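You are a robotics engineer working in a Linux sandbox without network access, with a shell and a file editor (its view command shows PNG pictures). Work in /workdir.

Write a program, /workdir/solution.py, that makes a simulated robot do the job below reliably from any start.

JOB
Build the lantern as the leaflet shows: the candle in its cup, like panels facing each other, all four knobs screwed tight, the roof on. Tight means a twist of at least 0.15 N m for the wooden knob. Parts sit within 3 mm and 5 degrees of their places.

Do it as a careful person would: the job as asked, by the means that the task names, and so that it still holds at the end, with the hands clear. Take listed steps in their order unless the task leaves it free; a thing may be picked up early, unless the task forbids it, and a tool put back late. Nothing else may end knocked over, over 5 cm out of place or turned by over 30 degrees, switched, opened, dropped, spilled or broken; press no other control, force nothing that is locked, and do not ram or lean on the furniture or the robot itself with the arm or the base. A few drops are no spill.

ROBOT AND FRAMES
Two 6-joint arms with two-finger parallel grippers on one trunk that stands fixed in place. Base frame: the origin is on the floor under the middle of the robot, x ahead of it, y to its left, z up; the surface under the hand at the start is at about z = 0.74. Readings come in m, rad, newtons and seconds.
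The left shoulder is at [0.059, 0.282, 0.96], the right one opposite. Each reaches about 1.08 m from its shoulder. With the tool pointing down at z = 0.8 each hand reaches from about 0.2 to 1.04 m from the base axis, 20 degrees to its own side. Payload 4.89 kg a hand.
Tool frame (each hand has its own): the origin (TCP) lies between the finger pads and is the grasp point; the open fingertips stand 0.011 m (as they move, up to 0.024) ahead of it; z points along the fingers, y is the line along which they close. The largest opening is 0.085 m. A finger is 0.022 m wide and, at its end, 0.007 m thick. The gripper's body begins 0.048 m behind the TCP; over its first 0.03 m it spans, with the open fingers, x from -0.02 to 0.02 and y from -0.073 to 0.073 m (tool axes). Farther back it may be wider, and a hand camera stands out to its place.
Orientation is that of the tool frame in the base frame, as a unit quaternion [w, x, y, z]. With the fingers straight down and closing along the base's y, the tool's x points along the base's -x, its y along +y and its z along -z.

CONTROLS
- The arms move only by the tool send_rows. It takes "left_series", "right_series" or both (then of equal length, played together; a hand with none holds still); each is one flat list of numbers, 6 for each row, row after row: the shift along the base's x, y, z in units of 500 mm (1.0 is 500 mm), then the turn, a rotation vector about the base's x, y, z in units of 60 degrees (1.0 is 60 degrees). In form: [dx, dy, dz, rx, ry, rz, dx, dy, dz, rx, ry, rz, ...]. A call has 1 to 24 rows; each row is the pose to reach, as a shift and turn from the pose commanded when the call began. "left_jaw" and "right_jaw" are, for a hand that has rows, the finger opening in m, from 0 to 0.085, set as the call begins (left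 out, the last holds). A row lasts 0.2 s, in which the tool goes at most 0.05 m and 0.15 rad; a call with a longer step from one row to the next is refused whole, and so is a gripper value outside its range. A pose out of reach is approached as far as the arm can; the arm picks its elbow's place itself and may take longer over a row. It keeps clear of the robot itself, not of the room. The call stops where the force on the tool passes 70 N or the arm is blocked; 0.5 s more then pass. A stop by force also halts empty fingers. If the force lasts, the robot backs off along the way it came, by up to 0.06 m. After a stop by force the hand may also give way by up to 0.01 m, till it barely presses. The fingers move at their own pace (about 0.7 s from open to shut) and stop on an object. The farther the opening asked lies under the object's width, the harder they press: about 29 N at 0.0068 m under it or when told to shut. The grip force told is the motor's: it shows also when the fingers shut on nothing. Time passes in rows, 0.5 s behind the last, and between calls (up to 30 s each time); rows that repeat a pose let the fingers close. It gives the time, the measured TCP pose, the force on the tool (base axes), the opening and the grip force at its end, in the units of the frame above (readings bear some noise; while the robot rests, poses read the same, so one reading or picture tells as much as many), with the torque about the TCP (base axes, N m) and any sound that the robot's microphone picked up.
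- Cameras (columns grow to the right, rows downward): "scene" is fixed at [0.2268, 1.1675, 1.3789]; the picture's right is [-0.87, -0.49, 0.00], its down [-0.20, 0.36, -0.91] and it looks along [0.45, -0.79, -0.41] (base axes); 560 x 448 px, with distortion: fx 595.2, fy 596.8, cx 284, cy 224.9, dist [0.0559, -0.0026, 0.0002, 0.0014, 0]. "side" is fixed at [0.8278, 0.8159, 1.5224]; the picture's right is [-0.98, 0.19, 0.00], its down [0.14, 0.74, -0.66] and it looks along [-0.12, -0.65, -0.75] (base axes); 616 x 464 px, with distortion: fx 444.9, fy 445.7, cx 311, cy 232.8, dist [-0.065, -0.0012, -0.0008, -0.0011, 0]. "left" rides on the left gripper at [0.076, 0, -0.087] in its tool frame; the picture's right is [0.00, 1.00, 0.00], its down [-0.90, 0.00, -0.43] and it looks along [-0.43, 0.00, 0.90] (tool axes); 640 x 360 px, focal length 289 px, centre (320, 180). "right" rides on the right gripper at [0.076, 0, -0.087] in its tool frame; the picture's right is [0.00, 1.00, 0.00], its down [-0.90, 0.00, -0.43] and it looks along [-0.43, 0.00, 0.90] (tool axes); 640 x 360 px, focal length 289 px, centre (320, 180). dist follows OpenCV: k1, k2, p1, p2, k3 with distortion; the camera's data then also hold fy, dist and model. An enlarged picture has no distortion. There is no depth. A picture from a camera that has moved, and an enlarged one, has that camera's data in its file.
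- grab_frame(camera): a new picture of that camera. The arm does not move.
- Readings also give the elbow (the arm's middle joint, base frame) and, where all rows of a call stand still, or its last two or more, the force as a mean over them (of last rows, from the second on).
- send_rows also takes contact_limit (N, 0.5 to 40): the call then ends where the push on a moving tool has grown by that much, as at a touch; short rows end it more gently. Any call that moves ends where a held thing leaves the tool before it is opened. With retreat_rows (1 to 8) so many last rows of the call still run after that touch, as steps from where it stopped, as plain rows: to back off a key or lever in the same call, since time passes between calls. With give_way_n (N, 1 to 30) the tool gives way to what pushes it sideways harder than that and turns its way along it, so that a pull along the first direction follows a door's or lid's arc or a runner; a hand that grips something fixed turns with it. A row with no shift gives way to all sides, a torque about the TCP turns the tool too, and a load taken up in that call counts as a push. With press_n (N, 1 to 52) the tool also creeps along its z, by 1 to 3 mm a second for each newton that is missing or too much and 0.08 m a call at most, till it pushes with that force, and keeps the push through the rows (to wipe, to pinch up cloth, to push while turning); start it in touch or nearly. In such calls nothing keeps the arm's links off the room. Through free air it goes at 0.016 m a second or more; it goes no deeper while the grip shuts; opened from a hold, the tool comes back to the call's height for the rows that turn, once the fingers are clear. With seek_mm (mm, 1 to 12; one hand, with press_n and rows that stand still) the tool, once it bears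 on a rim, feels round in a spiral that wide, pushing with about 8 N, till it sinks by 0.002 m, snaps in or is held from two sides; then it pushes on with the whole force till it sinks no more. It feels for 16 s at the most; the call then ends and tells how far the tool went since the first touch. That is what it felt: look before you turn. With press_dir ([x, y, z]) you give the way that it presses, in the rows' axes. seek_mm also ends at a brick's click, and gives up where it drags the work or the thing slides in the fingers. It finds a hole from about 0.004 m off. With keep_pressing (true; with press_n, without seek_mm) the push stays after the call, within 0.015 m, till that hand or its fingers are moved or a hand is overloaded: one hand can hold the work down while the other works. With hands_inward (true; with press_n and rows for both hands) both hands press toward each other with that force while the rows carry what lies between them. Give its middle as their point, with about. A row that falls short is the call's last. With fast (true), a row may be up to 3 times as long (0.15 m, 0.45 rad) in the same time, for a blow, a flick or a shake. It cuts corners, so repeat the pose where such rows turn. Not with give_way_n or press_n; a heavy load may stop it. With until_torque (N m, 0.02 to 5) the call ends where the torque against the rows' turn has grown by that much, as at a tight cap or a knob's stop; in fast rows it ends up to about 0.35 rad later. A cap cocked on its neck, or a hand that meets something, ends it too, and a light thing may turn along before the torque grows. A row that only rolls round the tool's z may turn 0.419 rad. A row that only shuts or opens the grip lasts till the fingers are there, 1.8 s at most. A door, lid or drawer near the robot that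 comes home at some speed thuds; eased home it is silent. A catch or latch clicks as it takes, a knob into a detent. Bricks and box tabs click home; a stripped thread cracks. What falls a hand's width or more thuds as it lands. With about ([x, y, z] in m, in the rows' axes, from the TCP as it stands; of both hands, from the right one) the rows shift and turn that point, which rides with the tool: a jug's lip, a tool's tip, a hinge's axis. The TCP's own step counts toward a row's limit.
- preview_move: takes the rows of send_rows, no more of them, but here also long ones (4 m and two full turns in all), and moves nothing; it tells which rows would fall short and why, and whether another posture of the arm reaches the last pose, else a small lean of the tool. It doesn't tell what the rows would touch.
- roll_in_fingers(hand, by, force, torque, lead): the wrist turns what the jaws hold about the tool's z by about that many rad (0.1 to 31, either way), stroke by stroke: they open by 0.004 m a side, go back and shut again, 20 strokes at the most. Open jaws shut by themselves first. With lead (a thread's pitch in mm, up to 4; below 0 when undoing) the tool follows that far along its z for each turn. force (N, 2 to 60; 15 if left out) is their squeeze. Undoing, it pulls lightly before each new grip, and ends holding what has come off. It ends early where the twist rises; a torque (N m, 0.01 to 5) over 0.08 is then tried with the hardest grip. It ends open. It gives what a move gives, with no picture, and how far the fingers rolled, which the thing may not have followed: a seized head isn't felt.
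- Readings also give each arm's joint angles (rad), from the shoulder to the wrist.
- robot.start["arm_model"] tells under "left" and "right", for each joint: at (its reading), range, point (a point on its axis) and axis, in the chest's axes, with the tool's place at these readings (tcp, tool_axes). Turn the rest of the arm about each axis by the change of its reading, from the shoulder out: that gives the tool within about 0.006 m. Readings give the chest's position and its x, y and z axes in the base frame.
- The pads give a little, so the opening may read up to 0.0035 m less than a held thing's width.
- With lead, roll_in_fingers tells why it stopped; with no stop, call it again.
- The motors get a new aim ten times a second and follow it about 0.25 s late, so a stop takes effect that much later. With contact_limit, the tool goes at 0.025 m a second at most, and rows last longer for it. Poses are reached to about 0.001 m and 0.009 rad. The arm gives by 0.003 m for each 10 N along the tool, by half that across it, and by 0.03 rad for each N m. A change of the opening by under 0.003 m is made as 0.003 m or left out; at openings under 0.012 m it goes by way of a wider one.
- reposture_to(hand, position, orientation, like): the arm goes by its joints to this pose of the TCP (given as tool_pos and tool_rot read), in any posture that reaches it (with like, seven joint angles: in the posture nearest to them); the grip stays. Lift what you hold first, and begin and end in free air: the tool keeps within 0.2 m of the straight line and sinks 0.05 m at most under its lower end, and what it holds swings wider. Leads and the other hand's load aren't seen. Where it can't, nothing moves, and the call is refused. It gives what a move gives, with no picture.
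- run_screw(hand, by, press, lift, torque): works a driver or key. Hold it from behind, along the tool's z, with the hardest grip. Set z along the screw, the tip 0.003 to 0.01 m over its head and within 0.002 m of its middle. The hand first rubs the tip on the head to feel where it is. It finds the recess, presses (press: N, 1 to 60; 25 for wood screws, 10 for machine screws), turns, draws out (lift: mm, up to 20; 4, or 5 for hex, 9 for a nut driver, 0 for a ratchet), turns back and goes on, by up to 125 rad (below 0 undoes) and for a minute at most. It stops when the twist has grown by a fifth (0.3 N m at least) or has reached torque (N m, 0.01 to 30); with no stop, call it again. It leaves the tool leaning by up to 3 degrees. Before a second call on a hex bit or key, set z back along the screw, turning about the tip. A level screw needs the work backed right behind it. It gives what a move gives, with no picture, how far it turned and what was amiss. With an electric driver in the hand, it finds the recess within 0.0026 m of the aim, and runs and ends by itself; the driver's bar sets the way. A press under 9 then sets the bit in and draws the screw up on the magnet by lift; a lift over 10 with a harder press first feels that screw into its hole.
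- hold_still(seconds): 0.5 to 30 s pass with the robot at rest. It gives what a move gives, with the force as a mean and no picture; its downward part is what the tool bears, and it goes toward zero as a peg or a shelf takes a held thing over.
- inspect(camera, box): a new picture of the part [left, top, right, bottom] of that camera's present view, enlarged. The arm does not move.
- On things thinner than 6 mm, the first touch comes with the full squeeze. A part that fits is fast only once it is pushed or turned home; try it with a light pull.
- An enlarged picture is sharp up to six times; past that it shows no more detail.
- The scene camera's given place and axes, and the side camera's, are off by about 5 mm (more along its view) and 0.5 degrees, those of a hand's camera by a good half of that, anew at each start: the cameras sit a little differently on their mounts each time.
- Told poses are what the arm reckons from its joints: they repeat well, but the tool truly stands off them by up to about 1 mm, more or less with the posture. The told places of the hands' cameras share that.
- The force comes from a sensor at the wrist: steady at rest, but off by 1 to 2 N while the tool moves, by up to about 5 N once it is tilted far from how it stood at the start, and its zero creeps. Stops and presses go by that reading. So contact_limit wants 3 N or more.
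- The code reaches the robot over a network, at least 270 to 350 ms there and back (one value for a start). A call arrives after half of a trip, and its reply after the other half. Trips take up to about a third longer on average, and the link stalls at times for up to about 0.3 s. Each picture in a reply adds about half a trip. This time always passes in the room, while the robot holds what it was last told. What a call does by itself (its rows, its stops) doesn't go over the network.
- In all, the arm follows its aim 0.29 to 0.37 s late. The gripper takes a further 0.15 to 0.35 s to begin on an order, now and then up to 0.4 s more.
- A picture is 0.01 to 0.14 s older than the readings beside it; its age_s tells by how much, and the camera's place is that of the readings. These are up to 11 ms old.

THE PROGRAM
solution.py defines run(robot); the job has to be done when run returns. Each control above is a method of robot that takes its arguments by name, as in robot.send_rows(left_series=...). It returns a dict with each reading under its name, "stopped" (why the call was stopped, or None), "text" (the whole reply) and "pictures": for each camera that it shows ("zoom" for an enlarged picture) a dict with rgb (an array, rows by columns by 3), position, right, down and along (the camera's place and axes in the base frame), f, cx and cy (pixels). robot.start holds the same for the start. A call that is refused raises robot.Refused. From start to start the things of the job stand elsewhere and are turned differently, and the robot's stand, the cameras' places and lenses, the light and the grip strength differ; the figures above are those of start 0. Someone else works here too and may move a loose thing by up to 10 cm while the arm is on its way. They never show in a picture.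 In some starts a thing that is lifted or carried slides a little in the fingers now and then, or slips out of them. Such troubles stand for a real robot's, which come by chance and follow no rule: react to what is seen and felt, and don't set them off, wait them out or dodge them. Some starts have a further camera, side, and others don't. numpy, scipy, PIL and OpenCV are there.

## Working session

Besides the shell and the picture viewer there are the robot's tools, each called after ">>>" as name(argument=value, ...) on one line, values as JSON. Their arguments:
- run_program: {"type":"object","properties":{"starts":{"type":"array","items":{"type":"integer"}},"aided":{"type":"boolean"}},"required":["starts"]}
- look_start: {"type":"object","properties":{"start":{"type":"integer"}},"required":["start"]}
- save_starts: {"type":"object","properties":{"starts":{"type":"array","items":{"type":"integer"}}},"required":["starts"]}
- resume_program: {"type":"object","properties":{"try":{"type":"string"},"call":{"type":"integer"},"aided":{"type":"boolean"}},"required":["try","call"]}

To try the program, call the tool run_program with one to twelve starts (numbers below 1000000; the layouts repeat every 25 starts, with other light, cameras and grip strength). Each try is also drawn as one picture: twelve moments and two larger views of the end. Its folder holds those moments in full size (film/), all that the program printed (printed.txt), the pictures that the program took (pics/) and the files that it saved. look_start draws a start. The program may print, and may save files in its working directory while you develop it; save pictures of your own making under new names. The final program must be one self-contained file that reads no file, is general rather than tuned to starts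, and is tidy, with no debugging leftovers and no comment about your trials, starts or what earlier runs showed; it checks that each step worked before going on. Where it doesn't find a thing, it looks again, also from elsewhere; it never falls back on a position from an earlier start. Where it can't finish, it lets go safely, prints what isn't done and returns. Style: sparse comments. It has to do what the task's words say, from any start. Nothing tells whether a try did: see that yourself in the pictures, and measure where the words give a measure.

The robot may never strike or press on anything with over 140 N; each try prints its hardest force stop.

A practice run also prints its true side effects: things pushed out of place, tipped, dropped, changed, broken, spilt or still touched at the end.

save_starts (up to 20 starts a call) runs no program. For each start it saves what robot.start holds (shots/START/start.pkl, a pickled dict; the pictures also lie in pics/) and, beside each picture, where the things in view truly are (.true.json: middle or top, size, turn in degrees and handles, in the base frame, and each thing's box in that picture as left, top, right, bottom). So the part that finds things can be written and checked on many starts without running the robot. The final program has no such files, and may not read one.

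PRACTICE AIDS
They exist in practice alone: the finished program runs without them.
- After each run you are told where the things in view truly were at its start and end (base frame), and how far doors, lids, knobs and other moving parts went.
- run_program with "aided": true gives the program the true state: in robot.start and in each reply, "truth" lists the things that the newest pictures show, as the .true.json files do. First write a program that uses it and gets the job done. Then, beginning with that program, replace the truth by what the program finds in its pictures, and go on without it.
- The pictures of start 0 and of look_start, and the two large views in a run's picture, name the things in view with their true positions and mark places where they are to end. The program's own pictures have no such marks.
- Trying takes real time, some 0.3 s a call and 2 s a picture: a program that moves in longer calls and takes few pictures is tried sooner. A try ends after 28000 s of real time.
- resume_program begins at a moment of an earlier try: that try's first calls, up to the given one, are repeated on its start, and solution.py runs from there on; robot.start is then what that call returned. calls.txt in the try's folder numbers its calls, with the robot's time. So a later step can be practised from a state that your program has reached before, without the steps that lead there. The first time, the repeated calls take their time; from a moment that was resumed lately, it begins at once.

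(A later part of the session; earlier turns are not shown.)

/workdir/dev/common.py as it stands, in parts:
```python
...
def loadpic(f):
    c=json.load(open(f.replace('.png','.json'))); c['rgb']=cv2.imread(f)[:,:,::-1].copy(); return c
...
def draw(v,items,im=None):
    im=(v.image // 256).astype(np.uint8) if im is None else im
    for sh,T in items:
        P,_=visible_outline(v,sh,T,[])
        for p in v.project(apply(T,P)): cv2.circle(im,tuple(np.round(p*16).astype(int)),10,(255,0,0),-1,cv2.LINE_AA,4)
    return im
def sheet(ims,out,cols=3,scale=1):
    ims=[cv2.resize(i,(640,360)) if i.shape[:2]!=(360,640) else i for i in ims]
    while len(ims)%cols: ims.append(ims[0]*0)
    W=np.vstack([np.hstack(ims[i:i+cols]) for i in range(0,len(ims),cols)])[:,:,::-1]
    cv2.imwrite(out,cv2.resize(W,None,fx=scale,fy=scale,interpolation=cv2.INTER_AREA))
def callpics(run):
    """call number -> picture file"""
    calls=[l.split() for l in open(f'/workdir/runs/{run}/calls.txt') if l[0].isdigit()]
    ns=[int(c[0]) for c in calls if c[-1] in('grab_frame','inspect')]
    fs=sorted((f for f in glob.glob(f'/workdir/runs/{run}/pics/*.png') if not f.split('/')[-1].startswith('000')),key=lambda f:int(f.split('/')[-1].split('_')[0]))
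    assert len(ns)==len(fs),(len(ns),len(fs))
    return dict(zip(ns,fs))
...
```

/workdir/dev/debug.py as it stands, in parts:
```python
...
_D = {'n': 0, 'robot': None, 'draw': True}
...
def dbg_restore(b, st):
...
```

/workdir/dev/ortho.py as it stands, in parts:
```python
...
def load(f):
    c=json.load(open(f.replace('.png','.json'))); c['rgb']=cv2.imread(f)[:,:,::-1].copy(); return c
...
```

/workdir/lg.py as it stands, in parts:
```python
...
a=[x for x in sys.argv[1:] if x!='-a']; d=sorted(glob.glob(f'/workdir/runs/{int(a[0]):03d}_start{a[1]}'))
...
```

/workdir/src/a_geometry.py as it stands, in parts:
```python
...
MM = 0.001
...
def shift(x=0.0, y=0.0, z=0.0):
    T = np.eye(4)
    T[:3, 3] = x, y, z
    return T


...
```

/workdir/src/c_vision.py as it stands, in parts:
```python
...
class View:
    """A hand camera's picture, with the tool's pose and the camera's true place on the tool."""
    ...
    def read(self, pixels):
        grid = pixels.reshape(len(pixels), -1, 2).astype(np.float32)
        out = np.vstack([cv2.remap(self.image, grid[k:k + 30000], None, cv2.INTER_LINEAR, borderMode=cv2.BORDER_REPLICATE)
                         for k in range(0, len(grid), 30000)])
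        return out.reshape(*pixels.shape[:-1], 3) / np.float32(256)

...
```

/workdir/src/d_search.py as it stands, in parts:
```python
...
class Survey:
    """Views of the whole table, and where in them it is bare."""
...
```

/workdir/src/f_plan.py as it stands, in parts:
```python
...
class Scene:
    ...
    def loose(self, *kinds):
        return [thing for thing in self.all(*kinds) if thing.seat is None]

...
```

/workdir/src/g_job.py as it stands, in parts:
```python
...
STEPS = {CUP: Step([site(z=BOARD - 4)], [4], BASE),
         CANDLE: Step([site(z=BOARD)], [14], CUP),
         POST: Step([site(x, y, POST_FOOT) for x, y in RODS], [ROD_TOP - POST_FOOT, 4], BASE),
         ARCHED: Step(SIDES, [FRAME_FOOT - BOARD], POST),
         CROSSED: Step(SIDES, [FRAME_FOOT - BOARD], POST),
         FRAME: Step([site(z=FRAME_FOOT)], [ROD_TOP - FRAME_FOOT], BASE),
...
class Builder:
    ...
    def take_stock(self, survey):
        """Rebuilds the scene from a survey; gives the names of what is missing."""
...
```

```bash
cd /workdir && sed -n 300,600p src/g_job.py; cat dev/debug.py dev/stock.py dev/mock.py dev/common.py build.py
```

```text
        scene = self.scene
        for _ in range(20):
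            base = scene.base
            if scene.stretch(self.hands, np.r_[base.pose[:2, 3], heading(base.pose)]) < 0.6:
                return
            pull = scene.plan_base(self.hands)
            if not pull:
                return
            hand, grasp, poses, way, blockers = pull
            dbg('base', hand.name, base.pose @ grasp, poses[0], poses[-1], way[-1], [b.kind.name for b in blockers])  # dbg
            if blockers:
                plan = self.carry(blockers[0], lambda: self.plan_aside(blockers[0], [(base.shape, T) for T in way]))
                self.set_down(plan.hand, plan.target)
            elif self.close_in(hand, base, grasp, 0.022):
                self.take(hand, base, grasp, 0.008)
                hand.move([raised(T @ grasp, 0.008) for T in subdivided(poses, 0.008)])
                hand.move(line(hand.pose, poses[-1] @ grasp, 0.002))
                self.release(hand, 0.07)
                scene.put(base, poses[-1])
                self.measure([hand.look()], base, 0.03, 20 * DEG)

    # ------------------------------------------------ building in

    def open_seats(self, kind):
        seats = STEPS[kind].seats
        rivals = self.scene.built(*(PANELS if kind in PANELS else [kind]))
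        free = [S for S in seats if all(norm(S[:2, 3] - other.seat[:2, 3]) > 0.02 for other in rivals)]
        if kind in PANELS:
            for twin in self.scene.built(kind):
                free = [S for S in free if norm(S[:2, 3] + twin.seat[:2, 3]) < 0.02]
        return [S @ turn for S in free for turn in kind.turns]

    def hover(self, kind):
        return (STEPS[kind].rims[0] + 26) * MM

    def plan_building(self, thing):
        targets = [self.scene.base.pose @ seat for seat in self.open_seats(thing.kind)]
        return self.scene.plan(self.hands, thing, targets, self.hover(thing.kind), upright=thing.kind is KNOB)

    def build_in(self, kind):
        """Takes one more part of this kind to its seat, by way of the table where one move won't do."""
        scene = self.scene
        loose = sorted(scene.loose(kind), key=lambda t: min(norm(t.pose[:2, 3] - h.shoulder[:2]) for h in self.hands))
        if not loose:
            raise Trouble(f"no {kind.name} is found")
        thing = loose[0]
        thing.moves += 1
        if thing.moves > 5:
            raise Trouble(f"the {kind.name} cannot be brought to the lantern")
        rehearsal = kind is FRAME and thing.spread is RESTING and self.plan_building(thing)
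        if rehearsal:
            # The held frame hides the lantern from the hand's camera.
            self.travel(rehearsal.hand, raised(rehearsal.target @ rehearsal.grasp, rehearsal.hover))
            self.measure_lantern([rehearsal.hand.look()])
        plan = self.carry(thing, lambda: self.plan_righting(thing) if lean(thing.pose) > 45 * DEG else (
            self.plan_building(thing) or self.plan_aside(thing, then=lambda: self.plan_building(thing))))
        if lowest(thing.shape, plan.target) < TABLE + 0.01:
            thing.spread = RESTING
            self.set_down(plan.hand, plan.target)
        else:
            self.insert(plan.hand, inv(scene.base.pose) @ plan.target)

    def aim(self, hand, seat):
        """Looks at the held part and at what it fits into; gives the pose where the part is to sit."""
        scene, thing = self.scene, hand.held
        step = STEPS[thing.kind]
        hand.move([hand.pose])
        wide = hand.look()
        rim, held = raised(scene.base.pose @ seat, step.rims[0] * MM), hand.pose @ hand.grip
        foot = thing.shape.vertices * [1, 1, 0]
        near = [hand.close_up(wide, np.vstack([apply(rim, foot), apply(held, thing.shape.vertices)]))]
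        if thing.kind in PANELS:
            corner = foot[norm(apply(held, foot) - wide.camera[:3, 3]).argmin()] + square(0.04, 0)
            near.append(hand.close_up(wide, np.vstack([apply(rim, corner), apply(held, corner)])))
        self.measure_grip(hand, near)
        self.measure_lantern([wide], slack=3.5 * MM * (thing.kind is FRAME))
        hosts = [scene.base] if step.host is BASE else [
            part for part in scene.built(step.host) if norm(part.seat[:2, 3] - seat[:2, 3]) < 0.08]
        shape = joined([(host.shape, inv(scene.base.pose) @ host.pose) for host in hosts])
        fit = Fit(near, shape, scene.base.pose, IN_PLACE, self.surroundings(*hosts), 1.2 * MM)
        dbg('  near', offset(scene.base.pose @ seat, fit.pose @ seat), 'q %.2f n %d' % (fit.quality, fit.count))  # dbg
        dbg_draw('near', near[::-1], [(shape, fit.pose)], self.surroundings(*hosts))  # dbg
        return (fit.pose if fit.quality > 0.3 else scene.base.pose) @ seat

    def pass_rim(self, hand, target, rim):
        """Lowers the held part past a rim, trying a step to each side where it bears on it; tells whether it is in."""
        def height():
            return (hand.pose @ hand.grip)[2, 3] - target[2, 3]

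        def over(probe, level):
            return (target[:3, 3] + level * UP + hand.pose[:3, :3] @ probe * [1, 1, 0]
                    - hand.pose[:3, :3] @ hand.grip[:3, 3])

        level = rim + 3 * MM
        for probe in PROBES:
            if height() < level - MM:
                hand.creep(hand.pose[:3, 3] + (level - height()) * UP, limit=15)
            hand.creep(over(probe, level), 6 * MM, 9)
            dbg('  over', offset(target, hand.pose @ hand.grip))  # dbg
            hand.creep(over(probe, rim - 11 * MM), limit=7)
            dbg('  probe', probe / MM, 'below rim %.1f' % ((rim - height()) / MM), 'ok' if height() < rim - leeway(rim) else 'no')  # dbg
            if height() < rim - leeway(rim):
                return True
            level = max(height(), rim) + 2.5 * MM
        return False

    def lower(self, hand, target, limit):
        """Lowers the held part straight down till it is borne; gives its height over the target."""
        for step, above in ((6 * MM, 5 * MM), (MM, -8 * MM)):
            drop = (hand.pose @ hand.grip)[2, 3] - target[2, 3] - above
            if drop > 0 and not hand.creep(hand.pose[:3, 3] - drop * UP, step, limit):
                break
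        dbg('  lowered', offset(target, hand.pose @ hand.grip))  # dbg
        return (hand.pose @ hand.grip)[2, 3] - target[2, 3]

    def slide_in(self, hand, target, rims):
        """Brings the held part past the rims and down to the target, easing it where it jams; tells whether it is home."""
        free = hand.force
        if not all(self.pass_rim(hand, target, rim * MM) for rim in rims):
            return False
        if rims and rims[-1] < 8:
            return True
        least, stuck = np.inf, 0
        while stuck < 4:
            height = self.lower(hand, target, 7 + 3 * stuck)
            if height < (8 if stuck else 3) * MM:
                return True
            stuck = 1 + stuck * (height > least - 4 * MM)
            least = min(least, height)
            push = (hand.force - free) * [1, 1, 0]
            hand.creep(hand.pose[:3, 3] + 2 * MM * UP + (norm(push) > 1.2) * MM * push / max(norm(push), 1), limit=20)
        return False

    def insert(self, hand, seat):
        scene, thing = self.scene, hand.held
        kind, hover = thing.kind, self.hover(thing.kind)
        for twist in (0, 0, 0.6, -0.6):
            self.travel(hand, raised(scene.base.pose @ seat @ inv(hand.grip), hover))
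            target = self.aim(hand, seat) @ rot_z(twist * DEG)
            if kind is KNOB:
                self.screw(hand, target)
                break
            if not kind.shape.period:
                target = target @ rot_z(heading(inv(target) @ hand.pose @ hand.grip))
            hand.square_up(target @ inv(hand.grip))
            if self.slide_in(hand, target, STEPS[kind].rims):
                self.release(hand, 0.05)
                break
            self.withdraw(hand, target[2, 3] + hover - (hand.pose @ hand.grip)[2, 3])
        else:
            raise Trouble(f"the {kind.name} does not go in")
        self.check_seat(hand, thing, seat)

    def screw(self, hand, target):
        """Sets the held knob on its rod and turns it down till it is tight."""
        tip = raised(target, STEPS[KNOB].rims[0] * MM)
        for level in (12 * MM, 5 * MM):
            hand.creep(tip[:3, 3] + level * UP - hand.pose[:3, :3] @ hand.grip[:3, 3], 6 * MM)
        self.lower(hand, tip, 4)
        knob, hand.held = hand.held, None
        self.scene.put(knob, target)
        self.tighten(hand, knob)

    def tighten(self, hand, knob):
        """Turns the knob between the fingers till the wrist feels the twist, setting the hand square on it in between."""
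        start = hand.pose
        for turn in (10, 31, 31, 31, 31):
            hand.note(self.robot.roll_in_fingers(hand=hand.name, by=turn, force=15, torque=TIGHT, lead=THREAD_PITCH))
            dbg(hand, 'roll', offset(knob.pose, hand.pose)[:3].round(4))  # dbg
            slipping = re.search(r"about ([0-9.]+) N m", hand.stopped or "")
            knob.tight = float(slipping[1]) >= 0.8 * TIGHT if slipping else "twist" in (hand.stopped or "")
            if knob.tight:
                break
            hand.move(line(hand.pose, shift(*knob.pose[:3, 3] + KNOB_HOLD * UP) @ rot_z(heading(hand.pose @ DOWN)) @ DOWN))
        hand.move(line(hand.pose, raised(hand.pose, 0.04), 0.02))
        hand.move(line(hand.pose, raised(start, 0.045)))
        if not knob.tight:
            raise Trouble("a knob does not get tight")

    def retighten(self, knob):
        def grasps():
            return [(hand, shift(*knob.pose[:3, 3] + KNOB_HOLD * UP) @ rot_z(turn * DEG) @ DOWN)
                    for hand in self.hands for turn in (0, 90, -90)]

        choice = np.argmin([hand.strain(raised(T, 0.04)) for hand, T in grasps()])
        hand, T = grasps()[choice]
        self.travel(hand, hand.pulled_in(raised(T, 0.04)), KNOB.width + 0.014)
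        self.measure_lantern([hand.look()])
        hand.move(line(hand.pose, grasps()[choice][1], 0.01), contact_limit=6)
        self.tighten(hand, knob)

    def fit_seat(self, views, kind, seat, others):
        """Looks for a part at a seat; gives the fit, and whether it shows the part sitting there."""
        target, rim = self.scene.base.pose @ seat, STEPS[kind].rims[-1] * MM
        swing = kind.shape.period / 2 * (kind is KNOB)
        fit, high = (locate(views, kind.shape, raised(target, up), 2 * MM, swing, others, SEATED) for up in (0, min(rim, 0.015)))
        fit = high if high.quality > 1.1 * fit.quality else fit
        error = offset(target, fit.pose)
        dbg('  check', kind.name, error, 'q %.2f %.2f n %d' % (fit.quality, high.quality, fit.count))  # dbg
        dbg_draw('check', views[::-1], [(kind.shape, fit.pose)], others)  # dbg
        return fit, (fit.quality > 0.4 and fit.count > 20 and norm(error[:2]) < 3 * MM and error[2] < leeway(rim)
                     and norm(error[3:5]) < 3 * DEG)

    def check_seat(self, hand, thing, seat):
        """Looks whether a part that was let go sits in its place, in doubt from other sides too."""
        scene, above, views = self.scene, hand.pose, []
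        for turn in (0, 50, -50):
            goal = hand.pulled_in(moved(above, [0, 0, 0.02, 0, 0, turn * DEG]))
            if turn and np.isfinite(hand.strain(goal)):
                self.travel(hand, goal)
            wide = hand.look()
            views.append(hand.close_up(wide, apply(scene.base.pose @ seat, thing.shape.vertices)))
            thing.seat = seat
            try:
                self.measure_lantern([wide])
            finally:
                thing.seat = None
            fit, seated = self.fit_seat(views, thing.kind, seat, self.surroundings(thing))
            if seated:
                return scene.seat(thing, seat, fit.pose)
        raise Trouble(f"the {thing.kind.name} does not sit in its place")

    # ------------------------------------------------ the whole

    def withdraw(self, hand, height):
        if height > 0:
            hand.follow(line(hand.pose, hand.pulled_in(raised(hand.pose, height)), 0.01), contact_limit=20)

    def recover(self):
        """Leaves both hands empty and above everything; what is held goes back to where it was taken from."""
        for hand in self.hands:
            if hand.held and hand.held.kind is BASE:
                hand.follow(line(hand.pose, raised(hand.pose, -0.004), 0.002))
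                hand.held = None
            if hand.held:
                self.withdraw(hand, CRUISE - lowest(hand.held.shape, hand.pose @ hand.grip))
                self.set_down(hand, hand.held.pose)
            elif lowest(fingers(0), hand.pose) < CRUISE:
                hand.set_jaw(hand.opening + 0.01)
                self.withdraw(hand, CRUISE - lowest(fingers(0), hand.pose))

    def stand_clear(self):
        """Lets go and parks both hands; what cannot be taken back is lowered onto what lies under it."""
        with contextlib.suppress(Trouble, self.robot.Refused):
            self.recover()
        for hand in self.hands:
            with contextlib.suppress(Trouble, self.robot.Refused):
                if hand.held:
                    self.lower(hand, shift(z=TABLE), 5)
                    self.release(hand, 0.05)
            with contextlib.suppress(Trouble, self.robot.Refused):
                self.park(hand)

    def build(self):
        self.survey()
        if not self.scene.built(POST):
            self.position_base()
        for knob in self.scene.built(KNOB):
            if not knob.tight:
                self.retighten(knob)
        for kind in STEPS:
            while len(self.scene.built(kind)) < kind.count:
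                self.build_in(kind)

    def work(self):
        setbacks = 0
        while setbacks < SETBACKS:
            done = len(self.scene.built(*STEPS))
            try:
                self.recover()
                self.build()
                break
            except (Trouble, self.robot.Refused) as trouble:
                print("Setback:", trouble)
                dbg('SETBACK', trouble)  # dbg
                setbacks = 1 + setbacks * (len(self.scene.built(*STEPS)) == done)
            except GivingUp as reason:
                print("Giving up:", reason)
                break
        self.stand_clear()
        undone = [f"a {kind.name} is not built in" for kind in STEPS if len(self.scene.built(kind)) < kind.count]
        undone += ["a knob is not tight" for knob in self.scene.built(KNOB) if not knob.tight]
        print("Not done: " + "; ".join(undone) if undone else "The lantern is built.")


def run(robot):
    return dbg_run(Builder(robot))  # dbg
    Builder(robot).work()


# ---- development only
import os, resource, pickle, time, traceback
_D = {'n': 0, 'robot': None, 'draw': True}
def _fmt(a):
    if isinstance(a, Hand):
        return f"{a.name[0].upper()} {_fmt(a.pose)} w{a.opening*1000:.1f} F{a.force.round(1).tolist()} T{a.torque.round(2).tolist()}" + (f" STOP[{a.stopped}]" if a.stopped else "")
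    if isinstance(a, np.ndarray) and a.shape == (4, 4):
        tilt = lean(a) / DEG
        return "(%.1f %.1f %.1f|%.1f t%.1f)" % (*a[:3, 3] * 1000, heading(a) / DEG, min(tilt, 180 - tilt) if tilt > 125 else tilt)
    if isinstance(a, np.ndarray) and a.shape == (6,):
        return "<%.2f %.2f %.2f|%.2f %.2f %.2f>" % (*a[:3] * 1000, *a[3:] / DEG)
    return str(a)
def dbg(*a):
    with open('log.txt', 'a') as f: print(f"#{_D['n']}", *map(_fmt, a), file=f)
def dbg_draw(name, views, items, others):
    if not _D['draw']: return
    v = views[0]; im = (v.image // 256).astype(np.uint8)
    for sh, T in items:
        P, _ = visible_outline(v, sh, T, others)
        for p in v.project(apply(T, P)): cv2.circle(im, tuple(np.round(p * 16).astype(int)), 10, (255, 0, 0), -1, cv2.LINE_AA, 4)
    cv2.imwrite(f"d{_D['n']:04d}_{name}.jpg", im[:, :, ::-1])
class _Spy:
    def __init__(s, r): s.r = r; s.start = r.start; s.Refused = r.Refused; s.b = None
    def __getattr__(s, k):
        def call(**kw):
            _D['n'] += 1
            r = getattr(s.r, k)(**kw)
            extra = [l for l in r['text'].split('\n') if not l.startswith(('left', 'right', 'chest', 'clock'))]
            if extra and k not in ('grab_frame', 'inspect'): dbg('TEXT', extra)
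            return r
        return call
def dbg_state(b):
    st = dict(things=[(t.kind.name, t.pose, t.seat) for t in b.scene.things], corners=b.scene.corners, mounts=[h.mount for h in b.hands], n=_D['n'])
    pickle.dump(st, open(f"state{_D['n']:04d}.pkl", 'wb'))
def dbg_restore(b, st):
    kinds = {k.name: k for k in (LEAFLET, RACK, BASE, *STEPS)}
    for name, T, seat in st['things']:
        b.scene.things.append(Thing(kinds[name], np.array(T))); b.scene.things[-1].seat = None if seat is None else np.array(seat); b.scene.things[-1].tight = True
    b.scene.corners = np.array(st['corners']); _D['n'] = st['n']
    for h, m in zip(b.hands, st['mounts']): h.mount[:] = m; b.calibrated.add(h)
    first = b.survey
    def skip(): b.survey = first
    b.survey = skip
def dbg_run(b):
    b.robot = _Spy(b.robot)
    for h in b.hands: h.robot = b.robot
    if RESUME: dbg_restore(b, RESUME)
    dbg_inject(b); inner = b.build_in
    def build_in(kind):
        dbg_state(b); dbg('=====', kind.name, 'cpu %.0f' % time.process_time(), 'rss', resource.getrusage(resource.RUSAGE_SELF).ru_maxrss // 1024); inner(kind)
    b.build_in = build_in
    try:
        b.work()
    except Exception:
        dbg(traceback.format_exc()); print(traceback.format_exc().splitlines()[-1])
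INJECT = {}
def dbg_inject(b):
    """INJECT[start] = [(kind name, nth long carry, share of the level way, tilt deg, tilt heading)]"""
    m = re.search(r'start(\d+)', os.getcwd())
    todo = list(INJECT.get(int(m[1]) if m else None, INJECT.get(None, [])))
    dbg('cwd', os.getcwd(), todo)
    seen = collections.Counter(); move = Hand.move
    def dropping(h, poses, **o):
        if h.held and 'jaw' in o and norm(poses[-1][:2, 3] - h.pose[:2, 3]) > 0.08:
            name = h.held.kind.name; seen[name] += 1
            for ev in todo:
                if ev[:2] == (name, seen[name]):
                    d = np.cumsum([0] + [norm(A[:2, 3] - B[:2, 3]) for A, B in zip(poses, poses[1:])])
                    k = int(np.searchsorted(d, ev[2] * d[-1] if ev[2] > 0 else d[-1] + ev[2]))
                    move(h, poses[:k]); rest = poses[k:k + 4]
                    if ev[3]:
                        T = moved(h.pose, [0, 0, 0, *(ev[3] * DEG * np.r_[heading_vector(ev[4] * DEG), 0])])
                        move(h, line(h.pose, T)); rest = [h.pose] * 3
                    t, h.held = h.held, None
                    dbg('INJECT', name, h.pose @ h.grip)
                    h.follow(rest, jaw=t.form.width + 0.012); h.held = t; h.set_jaw(0)
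        return move(h, poses, **o)
    Hand.move = dropping
"""stock.py RUN.. : offline take_stock on the first survey"""
exec(open('/workdir/dev/common.py').read()); exec(open('/workdir/dev/debug.py').read()); _D['draw']=False
import re
def first_survey(run):
    P=callpics(run); M={h:MOUNT.copy() for h in HANDS}; ns=sorted(P); V=[]
    log=open(f'/workdir/runs/{run}/log.txt').read(); last=int(re.search(r'#(\d+)   found',log).group(1))
    for h in HANDS:
        z=[n for n in ns if n<=last and 'zoom' in P[n] and h in P[max(k for k in ns if k<n and 'zoom' not in P[k])]][:2]
        calibrate(M[h],[fit_pads([View(loadpic(P[n]),M[h],0.085) for n in z])])
    return [View(loadpic(P[n]),M[P[n].split('_')[-1][:-4]],0.085) for n in ns if n<=last and 'zoom' not in P[n]]
class Robot: start=pickle.load(open('/workdir/shots/0/start.pkl','rb'))
if __name__=='__main__':
  for run in sys.argv[1:]:
    L=[]
    def dbg(*a): L.append(a)
    b=Builder(Robot()); sv=Survey(first_survey(run)); t0=time.time(); miss=b.take_stock(sv); out=''
    for k in (LEAFLET,BASE,FRAME,ROOF,CUP,POST,CANDLE,KNOB):
        f=[a for a in L if a[0]=='  found' and a[1]==k.name]
        ok=[a[3] for a in f if any(a[2] is t.pose for t in b.scene.things)]
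        no=[a[3] for a in f if all(norm(a[2][:2,3]-t.pose[:2,3])>0.015 for t in b.scene.all(k))]
        out+=' %s %.2f/%.2f'%(k.name[:4],min(ok+[9]),max(no+[0]))
    print(run[3:],miss,out,'slots',['%.2f'%(a[3]*a[4]**.5) for a in L if a[0]=='  slot'][-4:],_fmt(b.scene.all(RACK)[0].pose),'%.0fs'%(time.time()-t0),flush=True)
"""kinematic mock: plans the whole job on the saved layouts"""
exec(open('/workdir/dev/common.py').read()); exec(open('/workdir/dev/debug.py').read()); _D['draw']=False
NAMES={'lantern base':BASE,'top frame':FRAME,'lantern roof':ROOF,'candle cup':CUP,'corner post':POST,'flameless candle':CANDLE,'wooden knob':KNOB,'arched panel':ARCHED,'crossed panel':CROSSED}
class Robot:
    Refused=KeyError
    def __init__(s,st): s.start=st
def follow(self,poses,jaw=None,**o):
    for T in poses:
        d=offset(self.pose,T); assert norm(d[:3])<0.05 and norm(d[3:])<0.15,d
        assert self.joints(T)[2]>2*DEG,('reach',_fmt(T))
        self.pose=T; _D['rows']=_D.get('rows',0)+1
    if jaw is not None: self.opening=max(jaw,_D['w'] if jaw==0 else 0)
    return True
Hand.follow=follow; Hand.look=lambda s:None
Builder.measure=lambda s,v,t,*a,**k:(_D.update(w=t.kind.width),0)[1]
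Builder.measure_grip=Builder.measure_lantern=lambda *a:None
Builder.aim=lambda s,h,seat:s.scene.base.pose@seat
Builder.check_seat=lambda s,h,t,seat:(setattr(t,'seat',seat),s.scene.put(s.scene.base,s.scene.base.pose))
Builder.survey=lambda s:None
def screw(s,h,target):
    t,h.held=h.held,None; t.tight=True; h.move(line(h.pose,raised(h.pose,0.03)))
Builder.screw=screw
def layout(s):
    th={}
    for f in sorted(glob.glob(f'/workdir/shots/{s}/pics/*.true.json')):
        for t in json.load(open(f))['things']: th[(t['name'],tuple(t['centre']))]=t
    b=Builder(Robot(pickle.load(open(f'/workdir/shots/{s}/start.pkl','rb'))))
    for t in th.values(): b.scene.things.append(Thing(NAMES[t['name']],at(*t['centre'][:2],t['yaw'],t['foot_top_z'][0])))
    P=np.array([t.pose[:3,3] for t in b.scene.all(ARCHED,CROSSED)]); x,y=P[:,0].min()+0.063,P[0,1]
    b.scene.things+=[Thing(RACK,at(x,y,0)),Thing(LEAFLET,at(x+0.31,y-0.2,0))]
    b.scene.corners=np.array([x-0.228,y-0.815]),np.array([x+0.47,y+0.385])
    return b
if __name__=='__main__':
    verbose='-v' in sys.argv
    for s in [int(a) for a in sys.argv[1:] if a!='-v']:
        b=layout(s); KNOB.count=len(b.scene.all(KNOB)); log=[]; _D['rows']=0
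        def dbg(*a):
            if a[0] in ('plan','base'):
                log.append(a)
                if verbose: print(*map(_fmt,a),round(time.time()-t0))
        t0=time.time(); res='ok'
        try: b.build()
        except (Trouble,AssertionError) as e:
            res='FAIL '+str(e)
            if verbose: traceback.print_exc()
        pl=[a for a in log if a[0]=='plan']; bs=[a for a in log if a[0]=='base']; B=b.scene.base.pose
        print(s,res,'cpu',round(time.time()-t0),'rows',_D['rows'],'base',_fmt(B),'str %.1f'%b.scene.stretch(b.hands,np.array([[*B[:2,3],heading(B)]]))[0],'pulls',sum(not b[-1] for b in bs),'blk',[b[-1][0] for b in bs if b[-1]],'staged',[a[1] for a in pl if a[5][2,3]<0.865 and a[1] not in('cup','candle','post') or a[5][2,3]<0.775],'maxcost',max([a[-1] for a in pl]+[0]),flush=True)
import glob,json,pickle,time,sys
def dbg(*a): pass
dbg_draw=dbg_save=dbg
for _f in sorted(glob.glob('/workdir/src/*.py')): exec(compile(open(_f).read(),_f,'exec'))
np.set_printoptions(precision=2,suppress=True,linewidth=170)
def loadpic(f):
    c=json.load(open(f.replace('.png','.json'))); c['rgb']=cv2.imread(f)[:,:,::-1].copy(); return c
def at(x,y,yaw,z=0.74): return pose((x,y,z),(0,0,yaw*DEG))
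def draw(v,items,im=None):
    im=(v.image // 256).astype(np.uint8) if im is None else im
    for sh,T in items:
        P,_=visible_outline(v,sh,T,[])
        for p in v.project(apply(T,P)): cv2.circle(im,tuple(np.round(p*16).astype(int)),10,(255,0,0),-1,cv2.LINE_AA,4)
    return im
def sheet(ims,out,cols=3,scale=1):
    ims=[cv2.resize(i,(640,360)) if i.shape[:2]!=(360,640) else i for i in ims]
    while len(ims)%cols: ims.append(ims[0]*0)
    W=np.vstack([np.hstack(ims[i:i+cols]) for i in range(0,len(ims),cols)])[:,:,::-1]
    cv2.imwrite(out,cv2.resize(W,None,fx=scale,fy=scale,interpolation=cv2.INTER_AREA))
def callpics(run):
    """call number -> picture file"""
    calls=[l.split() for l in open(f'/workdir/runs/{run}/calls.txt') if l[0].isdigit()]
    ns=[int(c[0]) for c in calls if c[-1] in('grab_frame','inspect')]
    fs=sorted((f for f in glob.glob(f'/workdir/runs/{run}/pics/*.png') if not f.split('/')[-1].startswith('000')),key=lambda f:int(f.split('/')[-1].split('_')[0]))
    assert len(ns)==len(fs),(len(ns),len(fs))
    return dict(zip(ns,fs))
def mounts(run): return dict(zip(HANDS,pickle.load(open(sorted(glob.glob(f'/workdir/runs/{run}/state*'))[0],'rb'))['mounts']))
"""build.py [final | state.pkl]"""
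import glob,sys,pickle,re,numpy as np
src=''.join(open(f).read() for f in sorted(glob.glob('/workdir/src/*.py')))
arg=sys.argv[1] if len(sys.argv)>1 else ''
if arg=='final':
    src=''.join(l for l in src.splitlines(True) if not l.rstrip().endswith('# dbg'))
else:
    def plain(o):
        if isinstance(o,np.ndarray): return o.tolist()
        if isinstance(o,(list,tuple)): return [plain(x) for x in o]
        if isinstance(o,dict): return {k:plain(v) for k,v in o.items()}
        return o
    src+=open('/workdir/dev/debug.py').read()+'RESUME = %r\n'%(plain(pickle.load(open(arg,'rb'))) if arg else None)
    for f in sys.argv[2:]: src+=open(f).read()
open('/workdir/solution.py','w').write(src)
```

```bash
cd /workdir && python3 - <<'E'
exec(open('dev/ed.py').read())
print(open('dev/ed.py').read())
s=open('dev/stock.py').read()
s=s.replace("ok=[a[3] for","ok=[a[-1] for").replace("no=[a[3] for","no=[a[-1] for")
open('dev/stock.py','w').write(s)
E
cat dev/scores.py; cat sm.py lg.py; grep -n "SETBACK\|found\|=====" runs/016_start11/log.txt | tail -50; ls runs/016_start11 | head -80 | tr '\n' ' '
```

```text
def sub(p,a,b,n=1):
    p='/workdir/src/'+p; s=open(p).read(); assert a in s,(p,a); open(p,'w').write(s.replace(a,b) if n==0 else s.replace(a,b,n))
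def between(p,a,b,new):
    p='/workdir/src/'+p; s=open(p).read(); i=s.index(a); j=s.index(b,i) if b else len(s); open(p,'w').write(s[:i]+new+s[j:])

import sys,glob,re,collections
N={'leaflet':1,'base':1,'rack':1,'top frame':1,'roof':1,'cup':1,'post':4,'candle':1,'knob':4,'arched panel':2,'crossed panel':2}
T=collections.defaultdict(list);F=collections.defaultdict(list)
for f in sum((glob.glob(f'/workdir/runs/{r}_start*/log.txt') for r in sys.argv[1:]),[]):
    S=collections.defaultdict(list); first=None
    for l in open(f):
        m=re.match(r'#(\d+)   found (.*) \((\S+) (\S+) .*\) (\S+)',l)
        if m:
            first=first or m[1]
            if m[1]==first: S[m[2]].append((float(m[5]),float(m[3]),float(m[4])))
    for k,v in S.items():
        got=[]
        for s,x,y in v:
            if any(abs(x-a)+abs(y-b)<20 for a,b in got): continue
            (T if len(got)<N[k] else F)[k].append(s); got.append((x,y))
for k in T: print(k,'true',sorted(T[k])[:5],'false',sorted(F[k])[-4:])
"""sm.py RUN : one-line-per-part summary"""
import sys,glob,re
for d in sorted(glob.glob(f'runs/{sys.argv[1]}_start*'),key=lambda s:int(s.split('start')[1])):
    if len(sys.argv)>2 and d.split('start')[1] not in sys.argv[2:]: continue
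    out=''
    for l in open(d+'/log.txt'):
        w=l.split()
        if len(w)<2: continue
        if w[1]=='=====': out+=f' |{w[0]} {w[2][:4]}'
        elif w[1]=='probe': out+='.' if w[-1]=='no' else '+'
        elif w[1]=='lowered' and float(l.split('|')[0].split()[-1])>3: out+='J'
        elif w[1]=='base': out+=' B'
        elif w[1]=='grip':
            v=[float(x) for x in re.findall(r'-?\d+\.\d+',l)]
            if max(map(abs,v[:3]))>2.5 or max(map(abs,v[3:6]))>2.5 or v[6]<0.5: out+=' g'+l[l.index('<'):l.index(' n ')]
        elif w[1]=='check':
            v=[float(x) for x in re.findall(r'-?\d+\.\d+',l)]
            if max(map(abs,v[:3]))>2.3 or v[6]<0.5: out+=' c'+l[l.index('<'):l.index(' n ')]
        elif w[1]=='SETBACK': out+=f'\n   !!{w[0]} '+' '.join(w[2:])[:90]
        elif 'Error' in l: out+='\n   !!'+l.strip()
        elif w[1]=='TEXT' and ('sound' in l or 'slip' in l or 'left the' in l): out+=f' [{w[0]} '+l[l.index('[')+1:].strip()[:120]
    print(d.split('/')[1],out)
"""lg.py run start [from [to]] [-a]: the dev log without the plain moves (-a: with)"""
import sys,glob,re
a=[x for x in sys.argv[1:] if x!='-a']; d=sorted(glob.glob(f'/workdir/runs/{int(a[0]):03d}_start{a[1]}'))
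lo=int(a[2]) if len(a)>2 else 0; hi=int(a[3]) if len(a)>3 else 1e9; n=0
for l in open(d[0]+'/log.txt'):
    m=re.match(r'#(\d+)',l); n=int(m.group(1)) if m else n
    if lo<=n<=hi and 'TEXT ["stopped in row' not in l and ('-a' in sys.argv or (' rows ' not in l and 'found' not in l and ' slot ' not in l and 'TEXT' not in l)):
        print(re.sub(r" rows.*","",l.rstrip()).replace('the force on the tool changed by as much as was asked','touch').replace('np.float64','')[:170])
681:#426   found knob (879.4 -159.9 740.2|26.2 t0.0) 0.38
682:#426   found knob (879.4 -159.9 740.2|26.3 t0.0) 0.38
683:#426   found knob (637.1 711.0 739.9|34.1 t0.0) 0.17
684:#426   found knob (711.4 605.0 739.7|10.1 t0.0) 0.16
685:#426   found knob (592.0 674.6 740.1|-1.9 t0.0) 0.16
686:#426   found knob (946.9 612.0 740.9|3.7 t0.0) 0.14
709:#464   found top frame (719.6 7.2 872.9|52.3 t0.1) 0.07
710:#464   found top frame (645.5 794.4 740.9|89.2 t0.0) 0.06
711:#464   found top frame (644.5 698.3 740.7|0.5 t0.0) 0.06
712:#464   found top frame (636.8 707.9 739.7|7.4 t0.0) 0.05
713:#464   found top frame (649.5 800.6 739.9|84.5 t0.0) 0.04
714:#464   found top frame (640.8 793.0 739.7|15.1 t0.0) 0.03
715:#464   found roof (973.4 -490.8 739.1|30.1 t0.0) 0.51
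716:#464   found roof (1290.7 -204.6 739.8|39.6 t0.0) 0.15
717:#464   found roof (763.8 677.6 740.1|9.3 t0.0) 0.12
718:#464   found roof (759.8 630.9 739.0|3.2 t0.0) 0.12
719:#464   found roof (773.7 691.0 740.1|21.5 t0.0) 0.11
720:#464   found knob (880.3 -159.5 740.8|26.0 t0.0) 0.51
721:#464   found knob (672.3 -252.0 741.5|26.5 t0.0) 0.5
722:#464   found knob (672.2 -114.3 741.7|14.6 t0.0) 0.46
723:#464   found knob (1002.5 -163.6 740.9|9.9 t0.0) 0.45
724:#464   found knob (627.3 691.6 740.0|14.8 t0.0) 0.14
725:#464   found knob (653.1 692.6 740.2|25.4 t0.0) 0.12
726:#464   found knob (643.8 647.4 740.5|27.4 t0.0) 0.12
727:#464   found knob (757.4 609.1 739.0|7.0 t0.0) 0.09
728:#464   found knob (603.2 734.2 740.1|39.9 t0.0) 0.09
729:#464   found knob (848.0 689.9 740.4|11.8 t0.0) 0.09
730:#464   found knob (845.3 610.5 739.3|5.3 t0.0) 0.07
753:#502   found top frame (721.4 12.6 873.4|52.3 t0.4) 0.11
754:#502   found top frame (590.7 668.8 741.6|1.7 t0.0) 0.06
755:#502   found top frame (769.3 665.8 739.4|4.2 t0.0) 0.06
756:#502   found top frame (642.4 666.1 739.3|16.5 t0.0) 0.05
757:#502   found top frame (875.8 668.6 740.4|90.3 t0.1) 0.0
758:#502   found top frame (903.8 668.6 741.6|89.9 t0.0) 0.0
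759:#502   found roof (973.0 -491.4 739.4|30.3 t0.0) 0.56
760:#502   found roof (1238.2 -162.1 740.0|78.9 t0.0) 0.17
761:#502   found roof (833.2 633.8 739.5|-0.5 t0.0) 0.14
762:#502   found roof (862.4 634.1 738.2|-0.1 t0.0) 0.13
763:#502   found roof (906.2 633.9 737.3|-0.0 t0.0) 0.12
764:#502   found knob (672.4 -114.2 740.5|14.3 t0.0) 0.54
765:#502   found knob (672.2 -252.3 740.6|27.8 t0.0) 0.54
766:#502   found knob (880.2 -161.0 740.9|25.3 t0.0) 0.48
767:#502   found knob (1001.8 -165.2 741.8|10.4 t0.0) 0.44
768:#502   found knob (647.5 617.5 740.2|19.1 t0.0) 0.12
769:#502   found knob (600.2 618.9 740.6|-12.7 t0.0) 0.11
770:#502   found knob (600.0 618.8 740.7|-14.2 t0.0) 0.11
771:#502   found knob (698.6 652.5 739.8|3.7 t0.0) 0.09
772:#502   found knob (654.2 664.6 740.3|2.5 t0.0) 0.09
773:#502   found knob (613.4 665.4 739.8|0.0 t0.0) 0.07
774:#502   found knob (912.4 278.4 739.5|25.1 t0.0) 0.04
calls.txt d0042_check.jpg d0045_measure.jpg d0053_measure.jpg d0055_measure.jpg d0063_measure.jpg d0066_measure.jpg d0073_grip.jpg d0073_lantern.jpg d0073_near.jpg d0080_check.jpg d0080_lantern.jpg d0082_measure.jpg d0122_check.jpg d0122_lantern.jpg d0125_measure.jpg d0133_measure.jpg d0136_measure.jpg d0138_measure.jpg d0178_check.jpg d0178_lantern.jpg d0180_measure.jpg d0182_measure.jpg d0184_measure.jpg d0191_grip.jpg d0191_lantern.jpg d0191_near.jpg d0199_check.jpg d0199_lantern.jpg d0202_measure.jpg d0209_grip.jpg d0209_lantern.jpg d0209_near.jpg d0219_check.jpg d0219_lantern.jpg d0221_measure.jpg d0228_grip.jpg d0228_lantern.jpg d0228_near.jpg d0237_check.jpg d0237_lantern.jpg d0239_measure.jpg d0246_grip.jpg d0246_lantern.jpg d0246_near.jpg d0255_check.jpg d0255_lantern.jpg d0257_measure.jpg d0264_grip.jpg d0264_lantern.jpg d0264_near.jpg d0273_check.jpg d0273_lantern.jpg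 d0275_measure.jpg d0283_grip.jpg d0283_lantern.jpg d0283_near.jpg d0295_check.jpg d0295_lantern.jpg d0297_measure.jpg d0305_grip.jpg d0305_lantern.jpg d0305_near.jpg d0317_check.jpg d0317_lantern.jpg d0319_measure.jpg d0328_grip.jpg d0328_lantern.jpg d0328_near.jpg d0356_check.jpg d0356_lantern.jpg d0358_measure.jpg d0366_grip.jpg d0366_lantern.jpg d0366_near.jpg d0379_check.jpg d0379_lantern.jpg d0382_lantern.jpg d0384_measure.jpg d0426_check.jpg 
```

```bash
cd /workdir && python3 lg.py 16 11 378 430 -a | head -60; ls runs/016_start11/*.pkl | tail -3; ls runs/016_start11/pics | tail -20 | tr '\n' ' '
```

```text
#379   lantern (721.4 10.5 741.2|52.5 t0.1) <0.07 0.73 0.01|0.11 -0.03 -0.05> q 0.54 n 1380
#379   check crossed panel <-0.04 0.04 -0.21|-0.05 0.03 0.22> q 0.80 0.47 n 37
#379 ===== top frame cpu 73 rss 236
#380 L (450.2 419.6 1100.4|-179.8 t0.1) w14.7 F[-0.3, -0.1, -0.3] T[0.03, -0.06, 0.02]
#381 R (677.9 43.7 942.1|-127.8 t0.2) w50.8 F[-0.1, -0.6, 0.2] T[0.1, -0.05, 0.01]
#382   lantern (721.5 11.0 741.7|52.5 t0.1) <0.09 0.50 0.49|-0.09 0.13 -0.03> q 0.60 n 1461
#382 plan top frame right (924.3 -294.9 764.7|-95.7 t0.1) -> (678.7 44.1 898.9|-127.5 t0.1) 0.35
#383 R (923.9 -295.5 802.0|-95.6 t0.2) w57.5 F[0.0, -0.1, 0.2] T[0.02, -0.03, 0.02]
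#384   measure top frame (977.6 -300.8 741.6|84.3 t0.1) <-0.52 -0.49 2.02|-0.00 0.02 0.01> q 0.79 c 0.79 n 291
#385 R (922.6 -295.6 766.3|-95.6 t0.3) w57.5 F[-0.1, -0.4, -0.2] T[0.06, -0.03, 0.01]
#386 R (922.6 -295.6 766.6|-95.6 t0.3) w42.0 F[0.0, -0.3, 0.4] T[0.04, 0.07, 0.03]
#386   width 0.042
#387 R (922.9 -295.2 791.0|-95.6 t0.1) w42.0 F[-0.3, 0.0, -1.2] T[0.01, 0.03, -0.01]
#388 TEXT ['stopped in row 17 (right hand): the held thing left the tool; the commanded pose is now the measured one']
#388 SETBACK the top frame is not in the fingers
#389 R (450.4 -419.8 1100.3|179.8 t0.3) w0.0 F[0.6, -0.4, 0.2] T[0.09, 0.11, 0.02]
#390 L (620.2 399.8 1049.8|-179.8 t0.0) w84.8 F[-0.2, 0.4, -0.1] T[-0.04, -0.03, 0.01]
#392 L (799.9 500.0 1050.1|109.5 t0.2) w84.8 F[-0.3, 0.2, -0.2] T[-0.02, -0.06, 0.02]
#394 L (799.2 300.2 1050.4|110.0 t0.1) w84.8 F[-0.7, 0.1, 0.3] T[-0.02, -0.11, 0.02]
#396 L (769.7 99.9 1049.8|110.1 t0.2) w84.8 F[-0.7, 0.7, -0.3] T[-0.08, -0.11, 0.01]
#398 L (779.9 120.0 1050.0|179.8 t34.9) w84.8 F[-0.8, -0.3, 0.8] T[0.08, -0.12, 0.04]
#400 L (769.4 50.1 1050.7|-109.7 t0.0) w84.8 F[-0.2, 0.1, -0.2] T[0.01, -0.03, 0.01]
#402 L (799.9 249.9 1050.9|-110.2 t0.3) w84.8 F[0.1, -0.1, 0.0] T[0.02, -0.01, 0.03]
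#404 L (819.8 450.2 1050.8|-110.1 t0.1) w84.8 F[-0.3, 0.5, 0.1] T[-0.05, -0.07, 0.01]
#406 L (800.2 420.1 1050.0|160.1 t34.7) w84.8 F[-0.9, -0.4, -0.4] T[0.1, -0.21, 0.07]
#408 L (449.9 420.7 1100.3|-179.9 t0.4) w84.8 F[-0.3, 0.6, 0.0] T[-0.06, -0.06, 0.02]
#409 R (619.4 -400.2 1049.2|-179.7 t0.2) w85.3 F[-0.4, -0.2, 0.1] T[0.04, -0.06, 0.03]
#411 R (798.9 -500.0 1049.5|-110.1 t0.2) w85.3 F[-0.1, 0.0, 0.3] T[0.0, 0.0, 0.01]
#413 R (799.9 -299.7 1049.5|-110.1 t0.2) w85.3 F[0.0, -0.6, 0.3] T[0.08, 0.0, 0.0]
#415 R (769.4 -99.5 1049.7|-110.1 t0.2) w85.3 F[0.2, -0.1, 0.1] T[0.03, 0.0, 0.02]
#417 R (779.4 -120.7 1050.3|179.9 t34.9) w85.3 F[-0.7, -1.0, 0.3] T[0.11, -0.01, 0.13]
#419 R (769.0 -49.5 1050.2|110.0 t0.4) w85.3 F[0.1, 0.0, 0.3] T[0.02, -0.01, 0.01]
#421 R (799.3 -249.7 1049.4|110.0 t0.3) w85.3 F[-0.4, 0.1, 0.4] T[-0.02, -0.05, -0.01]
#423 R (819.5 -450.2 1050.0|110.1 t0.3) w85.3 F[-0.2, 0.1, 0.3] T[0.0, -0.01, 0.01]
#425 R (799.5 -419.6 1049.7|-160.4 t35.2) w85.3 F[-0.3, -0.1, -0.7] T[0.06, -0.04, 0.06]
#426   lantern (721.6 11.0 740.9|52.3 t0.0) <0.07 0.02 -0.85|0.06 0.03 -0.21> q 0.29 n 6961
#426   check top frame <2.06 1.07 17.85|-0.03 -0.09 0.69> q 0.26 0.26 n 1185
#426   found top frame (723.7 12.1 890.7|52.9 t0.1) 0.13
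#426   found top frame (887.8 674.6 739.5|0.0 t0.0) 0.1
#426   found top frame (776.7 674.2 739.6|0.3 t0.0) 0.09
#426   found top frame (665.6 702.1 740.2|0.6 t0.0) 0.08
#426   found top frame (618.0 703.1 740.1|-0.7 t0.0) 0.07
#426   found top frame (724.8 719.6 740.4|0.2 t0.0) 0.07
#426   found roof (972.6 -491.3 739.1|30.1 t0.0) 0.54
#426   found roof (1276.1 -177.5 739.9|52.6 t0.0) 0.15
#426   found roof (851.4 679.5 740.0|1.1 t0.0) 0.13
#426   found roof (800.4 762.2 740.0|87.6 t0.0) 0.11
#426   found roof (877.7 758.6 740.1|81.6 t0.0) 0.09
#426   found knob (672.2 -252.0 740.8|27.7 t0.0) 0.52
#426   found knob (1001.8 -164.7 740.5|11.1 t0.0) 0.49
#426   found knob (672.4 -114.4 740.9|15.9 t0.0) 0.45
#426   found knob (879.4 -159.9 740.2|26.5 t0.0) 0.38
#426   found knob (879.4 -159.9 740.2|26.4 t0.0) 0.38
#426   found knob (879.4 -159.9 740.2|26.2 t0.0) 0.38
#426   found knob (879.4 -159.9 740.2|26.3 t0.0) 0.38
#426   found knob (637.1 711.0 739.9|34.1 t0.0) 0.17
#426   found knob (711.4 605.0 739.7|10.1 t0.0) 0.16
#426   found knob (592.0 674.6 740.1|-1.9 t0.0) 0.16
#426   found knob (946.9 612.0 740.9|3.7 t0.0) 0.14
#427 R (448.9 -420.0 1099.4|-179.7 t0.0) w85.3 F[0.1, 0.4, 0.3] T[-0.06, 0.0, 0.0]
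runs/016_start11/state0317.pkl
runs/016_start11/state0356.pkl
runs/016_start11/state0379.pkl
536_left.json 536_left.png 539_right.json 539_right.png 541_right.json 541_right.png 543_right.json 543_right.png 545_right.json 545_right.png 547_right.json 547_right.png 549_right.json 549_right.png 551_right.json 551_right.png 553_right.json 553_right.png 555_right.json 555_right.png 
```

```bash
cd /workdir && cat > dev/restock.py <<'E'
"""restock.py RUN STATE_N END_CALL [kind x y z] : offline take_stock on a later survey"""
exec(open('/workdir/dev/common.py').read()); exec(open('/workdir/dev/debug.py').read()); _D['draw']=False
class Robot: start=pickle.load(open('/workdir/shots/0/start.pkl','rb'))
def setup(run,stn,end,lost=None):
    P=callpics(run); b=Builder(Robot())
    dbg_restore(b,pickle.load(open(f'/workdir/runs/{run}/state{stn:04d}.pkl','rb')))
    M={h.name:h.mount for h in b.hands}
    ns=[n for n in sorted(P) if n<=end and 'zoom' not in P[n]][-18:]
    V=[View(loadpic(P[n]),M[P[n].split('_')[-1][:-4]],0.085) for n in ns]
    if lost:
        t=[t for t in b.scene.things if t.kind.name.startswith(lost[0]) and t.seat is None][0]; t.pose=shift(*(float(x)*MM for x in lost[1:4]))
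    return b,Survey(V)
if __name__=='__main__':
    a=sys.argv; b,sv=setup(a[1],int(a[2]),int(a[3]),a[4:] or None); t0=time.process_time()
    def dbg(*a):
        if a[0]!='  slot': print(*map(_fmt,a),'%.0fs'%(time.process_time()-t0))
    print(b.take_stock(sv),'%.0fs'%(time.process_time()-t0),resource.getrusage(resource.RUSAGE_SELF).ru_maxrss//1024)
    ims=[draw(v,[(t.shape,t.pose) for t in b.scene.loose(*STEPS)]) for v in sv.views]
    sheet(ims,'/workdir/m1.png',4,0.6)
E
for e in 426 464 502; do python3 dev/restock.py 016_start11 379 $e top 720 0 900 | grep -v "standing 0.[012]"; done
```

```text
  lantern (721.5 11.8 740.9|52.2 t0.0) <0.03 1.24 -0.37|-0.02 0.10 -0.33> q 0.38 n 8296 11s
  found roof (972.6 -491.3 739.1|30.1 t0.0) standing 0.54 13s
  found knob (672.2 -252.0 740.8|27.7 t0.0) standing 0.52 15s
  found knob (1001.8 -164.7 740.5|11.1 t0.0) standing 0.49 15s
  found knob (672.4 -114.4 740.9|15.9 t0.0) standing 0.45 15s
  found knob (879.4 -159.9 740.2|26.5 t0.0) standing 0.38 15s
  found knob (879.4 -159.9 740.2|26.4 t0.0) standing 0.38 15s
  found knob (879.4 -159.9 740.2|26.2 t0.0) standing 0.38 15s
  found knob (879.4 -159.9 740.2|26.3 t0.0) standing 0.38 15s
  check top frame <1.80 0.80 17.84|-0.04 -0.03 0.80> q 0.26 0.26 n 1185 15s
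  found knob (879.4 -159.9 740.2|26.5 t0.0) on_lantern 0.38 15s
  found knob (879.4 -159.9 740.2|26.5 t0.0) toppled 0.38 15s
  found top frame (732.7 5.1 891.1|53.0 t0.1) perched 0.54 35s
[] 35s 203
  lantern (721.2 9.5 740.7|52.2 t0.1) <-0.28 -1.03 -0.59|-0.10 0.20 -0.27> q 0.37 n 9432 12s
  found roof (973.4 -490.8 739.1|30.1 t0.0) standing 0.51 14s
  found knob (880.3 -159.5 740.8|26.0 t0.0) standing 0.51 15s
  found knob (672.3 -252.0 741.5|26.5 t0.0) standing 0.5 15s
  found knob (672.2 -114.3 741.7|14.6 t0.0) standing 0.46 15s
  found knob (1002.5 -163.6 740.9|9.9 t0.0) standing 0.45 15s
  check top frame <-1.89 -2.49 0.26|-0.06 -0.12 0.00> q 0.20 0.19 n 1368 15s
  found knob (1002.5 -163.6 740.9|9.9 t0.0) on_lantern 0.45 15s
  found knob (1002.5 -163.6 740.9|9.9 t0.0) toppled 0.45 15s
  found top frame (732.9 5.3 891.3|53.0 t0.3) perched 0.51 36s
[] 36s 203
  lantern (721.1 10.8 740.4|52.3 t0.1) <-0.36 0.32 -0.88|-0.07 0.17 -0.16> q 0.46 n 9332 11s
  found roof (973.0 -491.4 739.4|30.3 t0.0) standing 0.56 13s
  found knob (672.4 -114.2 740.5|14.3 t0.0) standing 0.54 15s
  found knob (672.2 -252.3 740.6|27.8 t0.0) standing 0.54 15s
  found knob (880.2 -161.0 740.9|25.3 t0.0) standing 0.48 15s
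  found knob (1001.8 -165.2 741.8|10.4 t0.0) standing 0.44 15s
  check top frame <0.30 1.51 1.24|0.16 -0.43 0.06> q 0.23 0.23 n 1141 15s
  found knob (1001.8 -165.2 741.8|10.4 t0.0) on_lantern 0.44 15s
  found knob (1001.8 -165.2 741.8|10.4 t0.0) toppled 0.44 15s
  found top frame (732.5 5.1 890.9|53.0 t0.2) perched 0.49 35s
[] 35s 202
```

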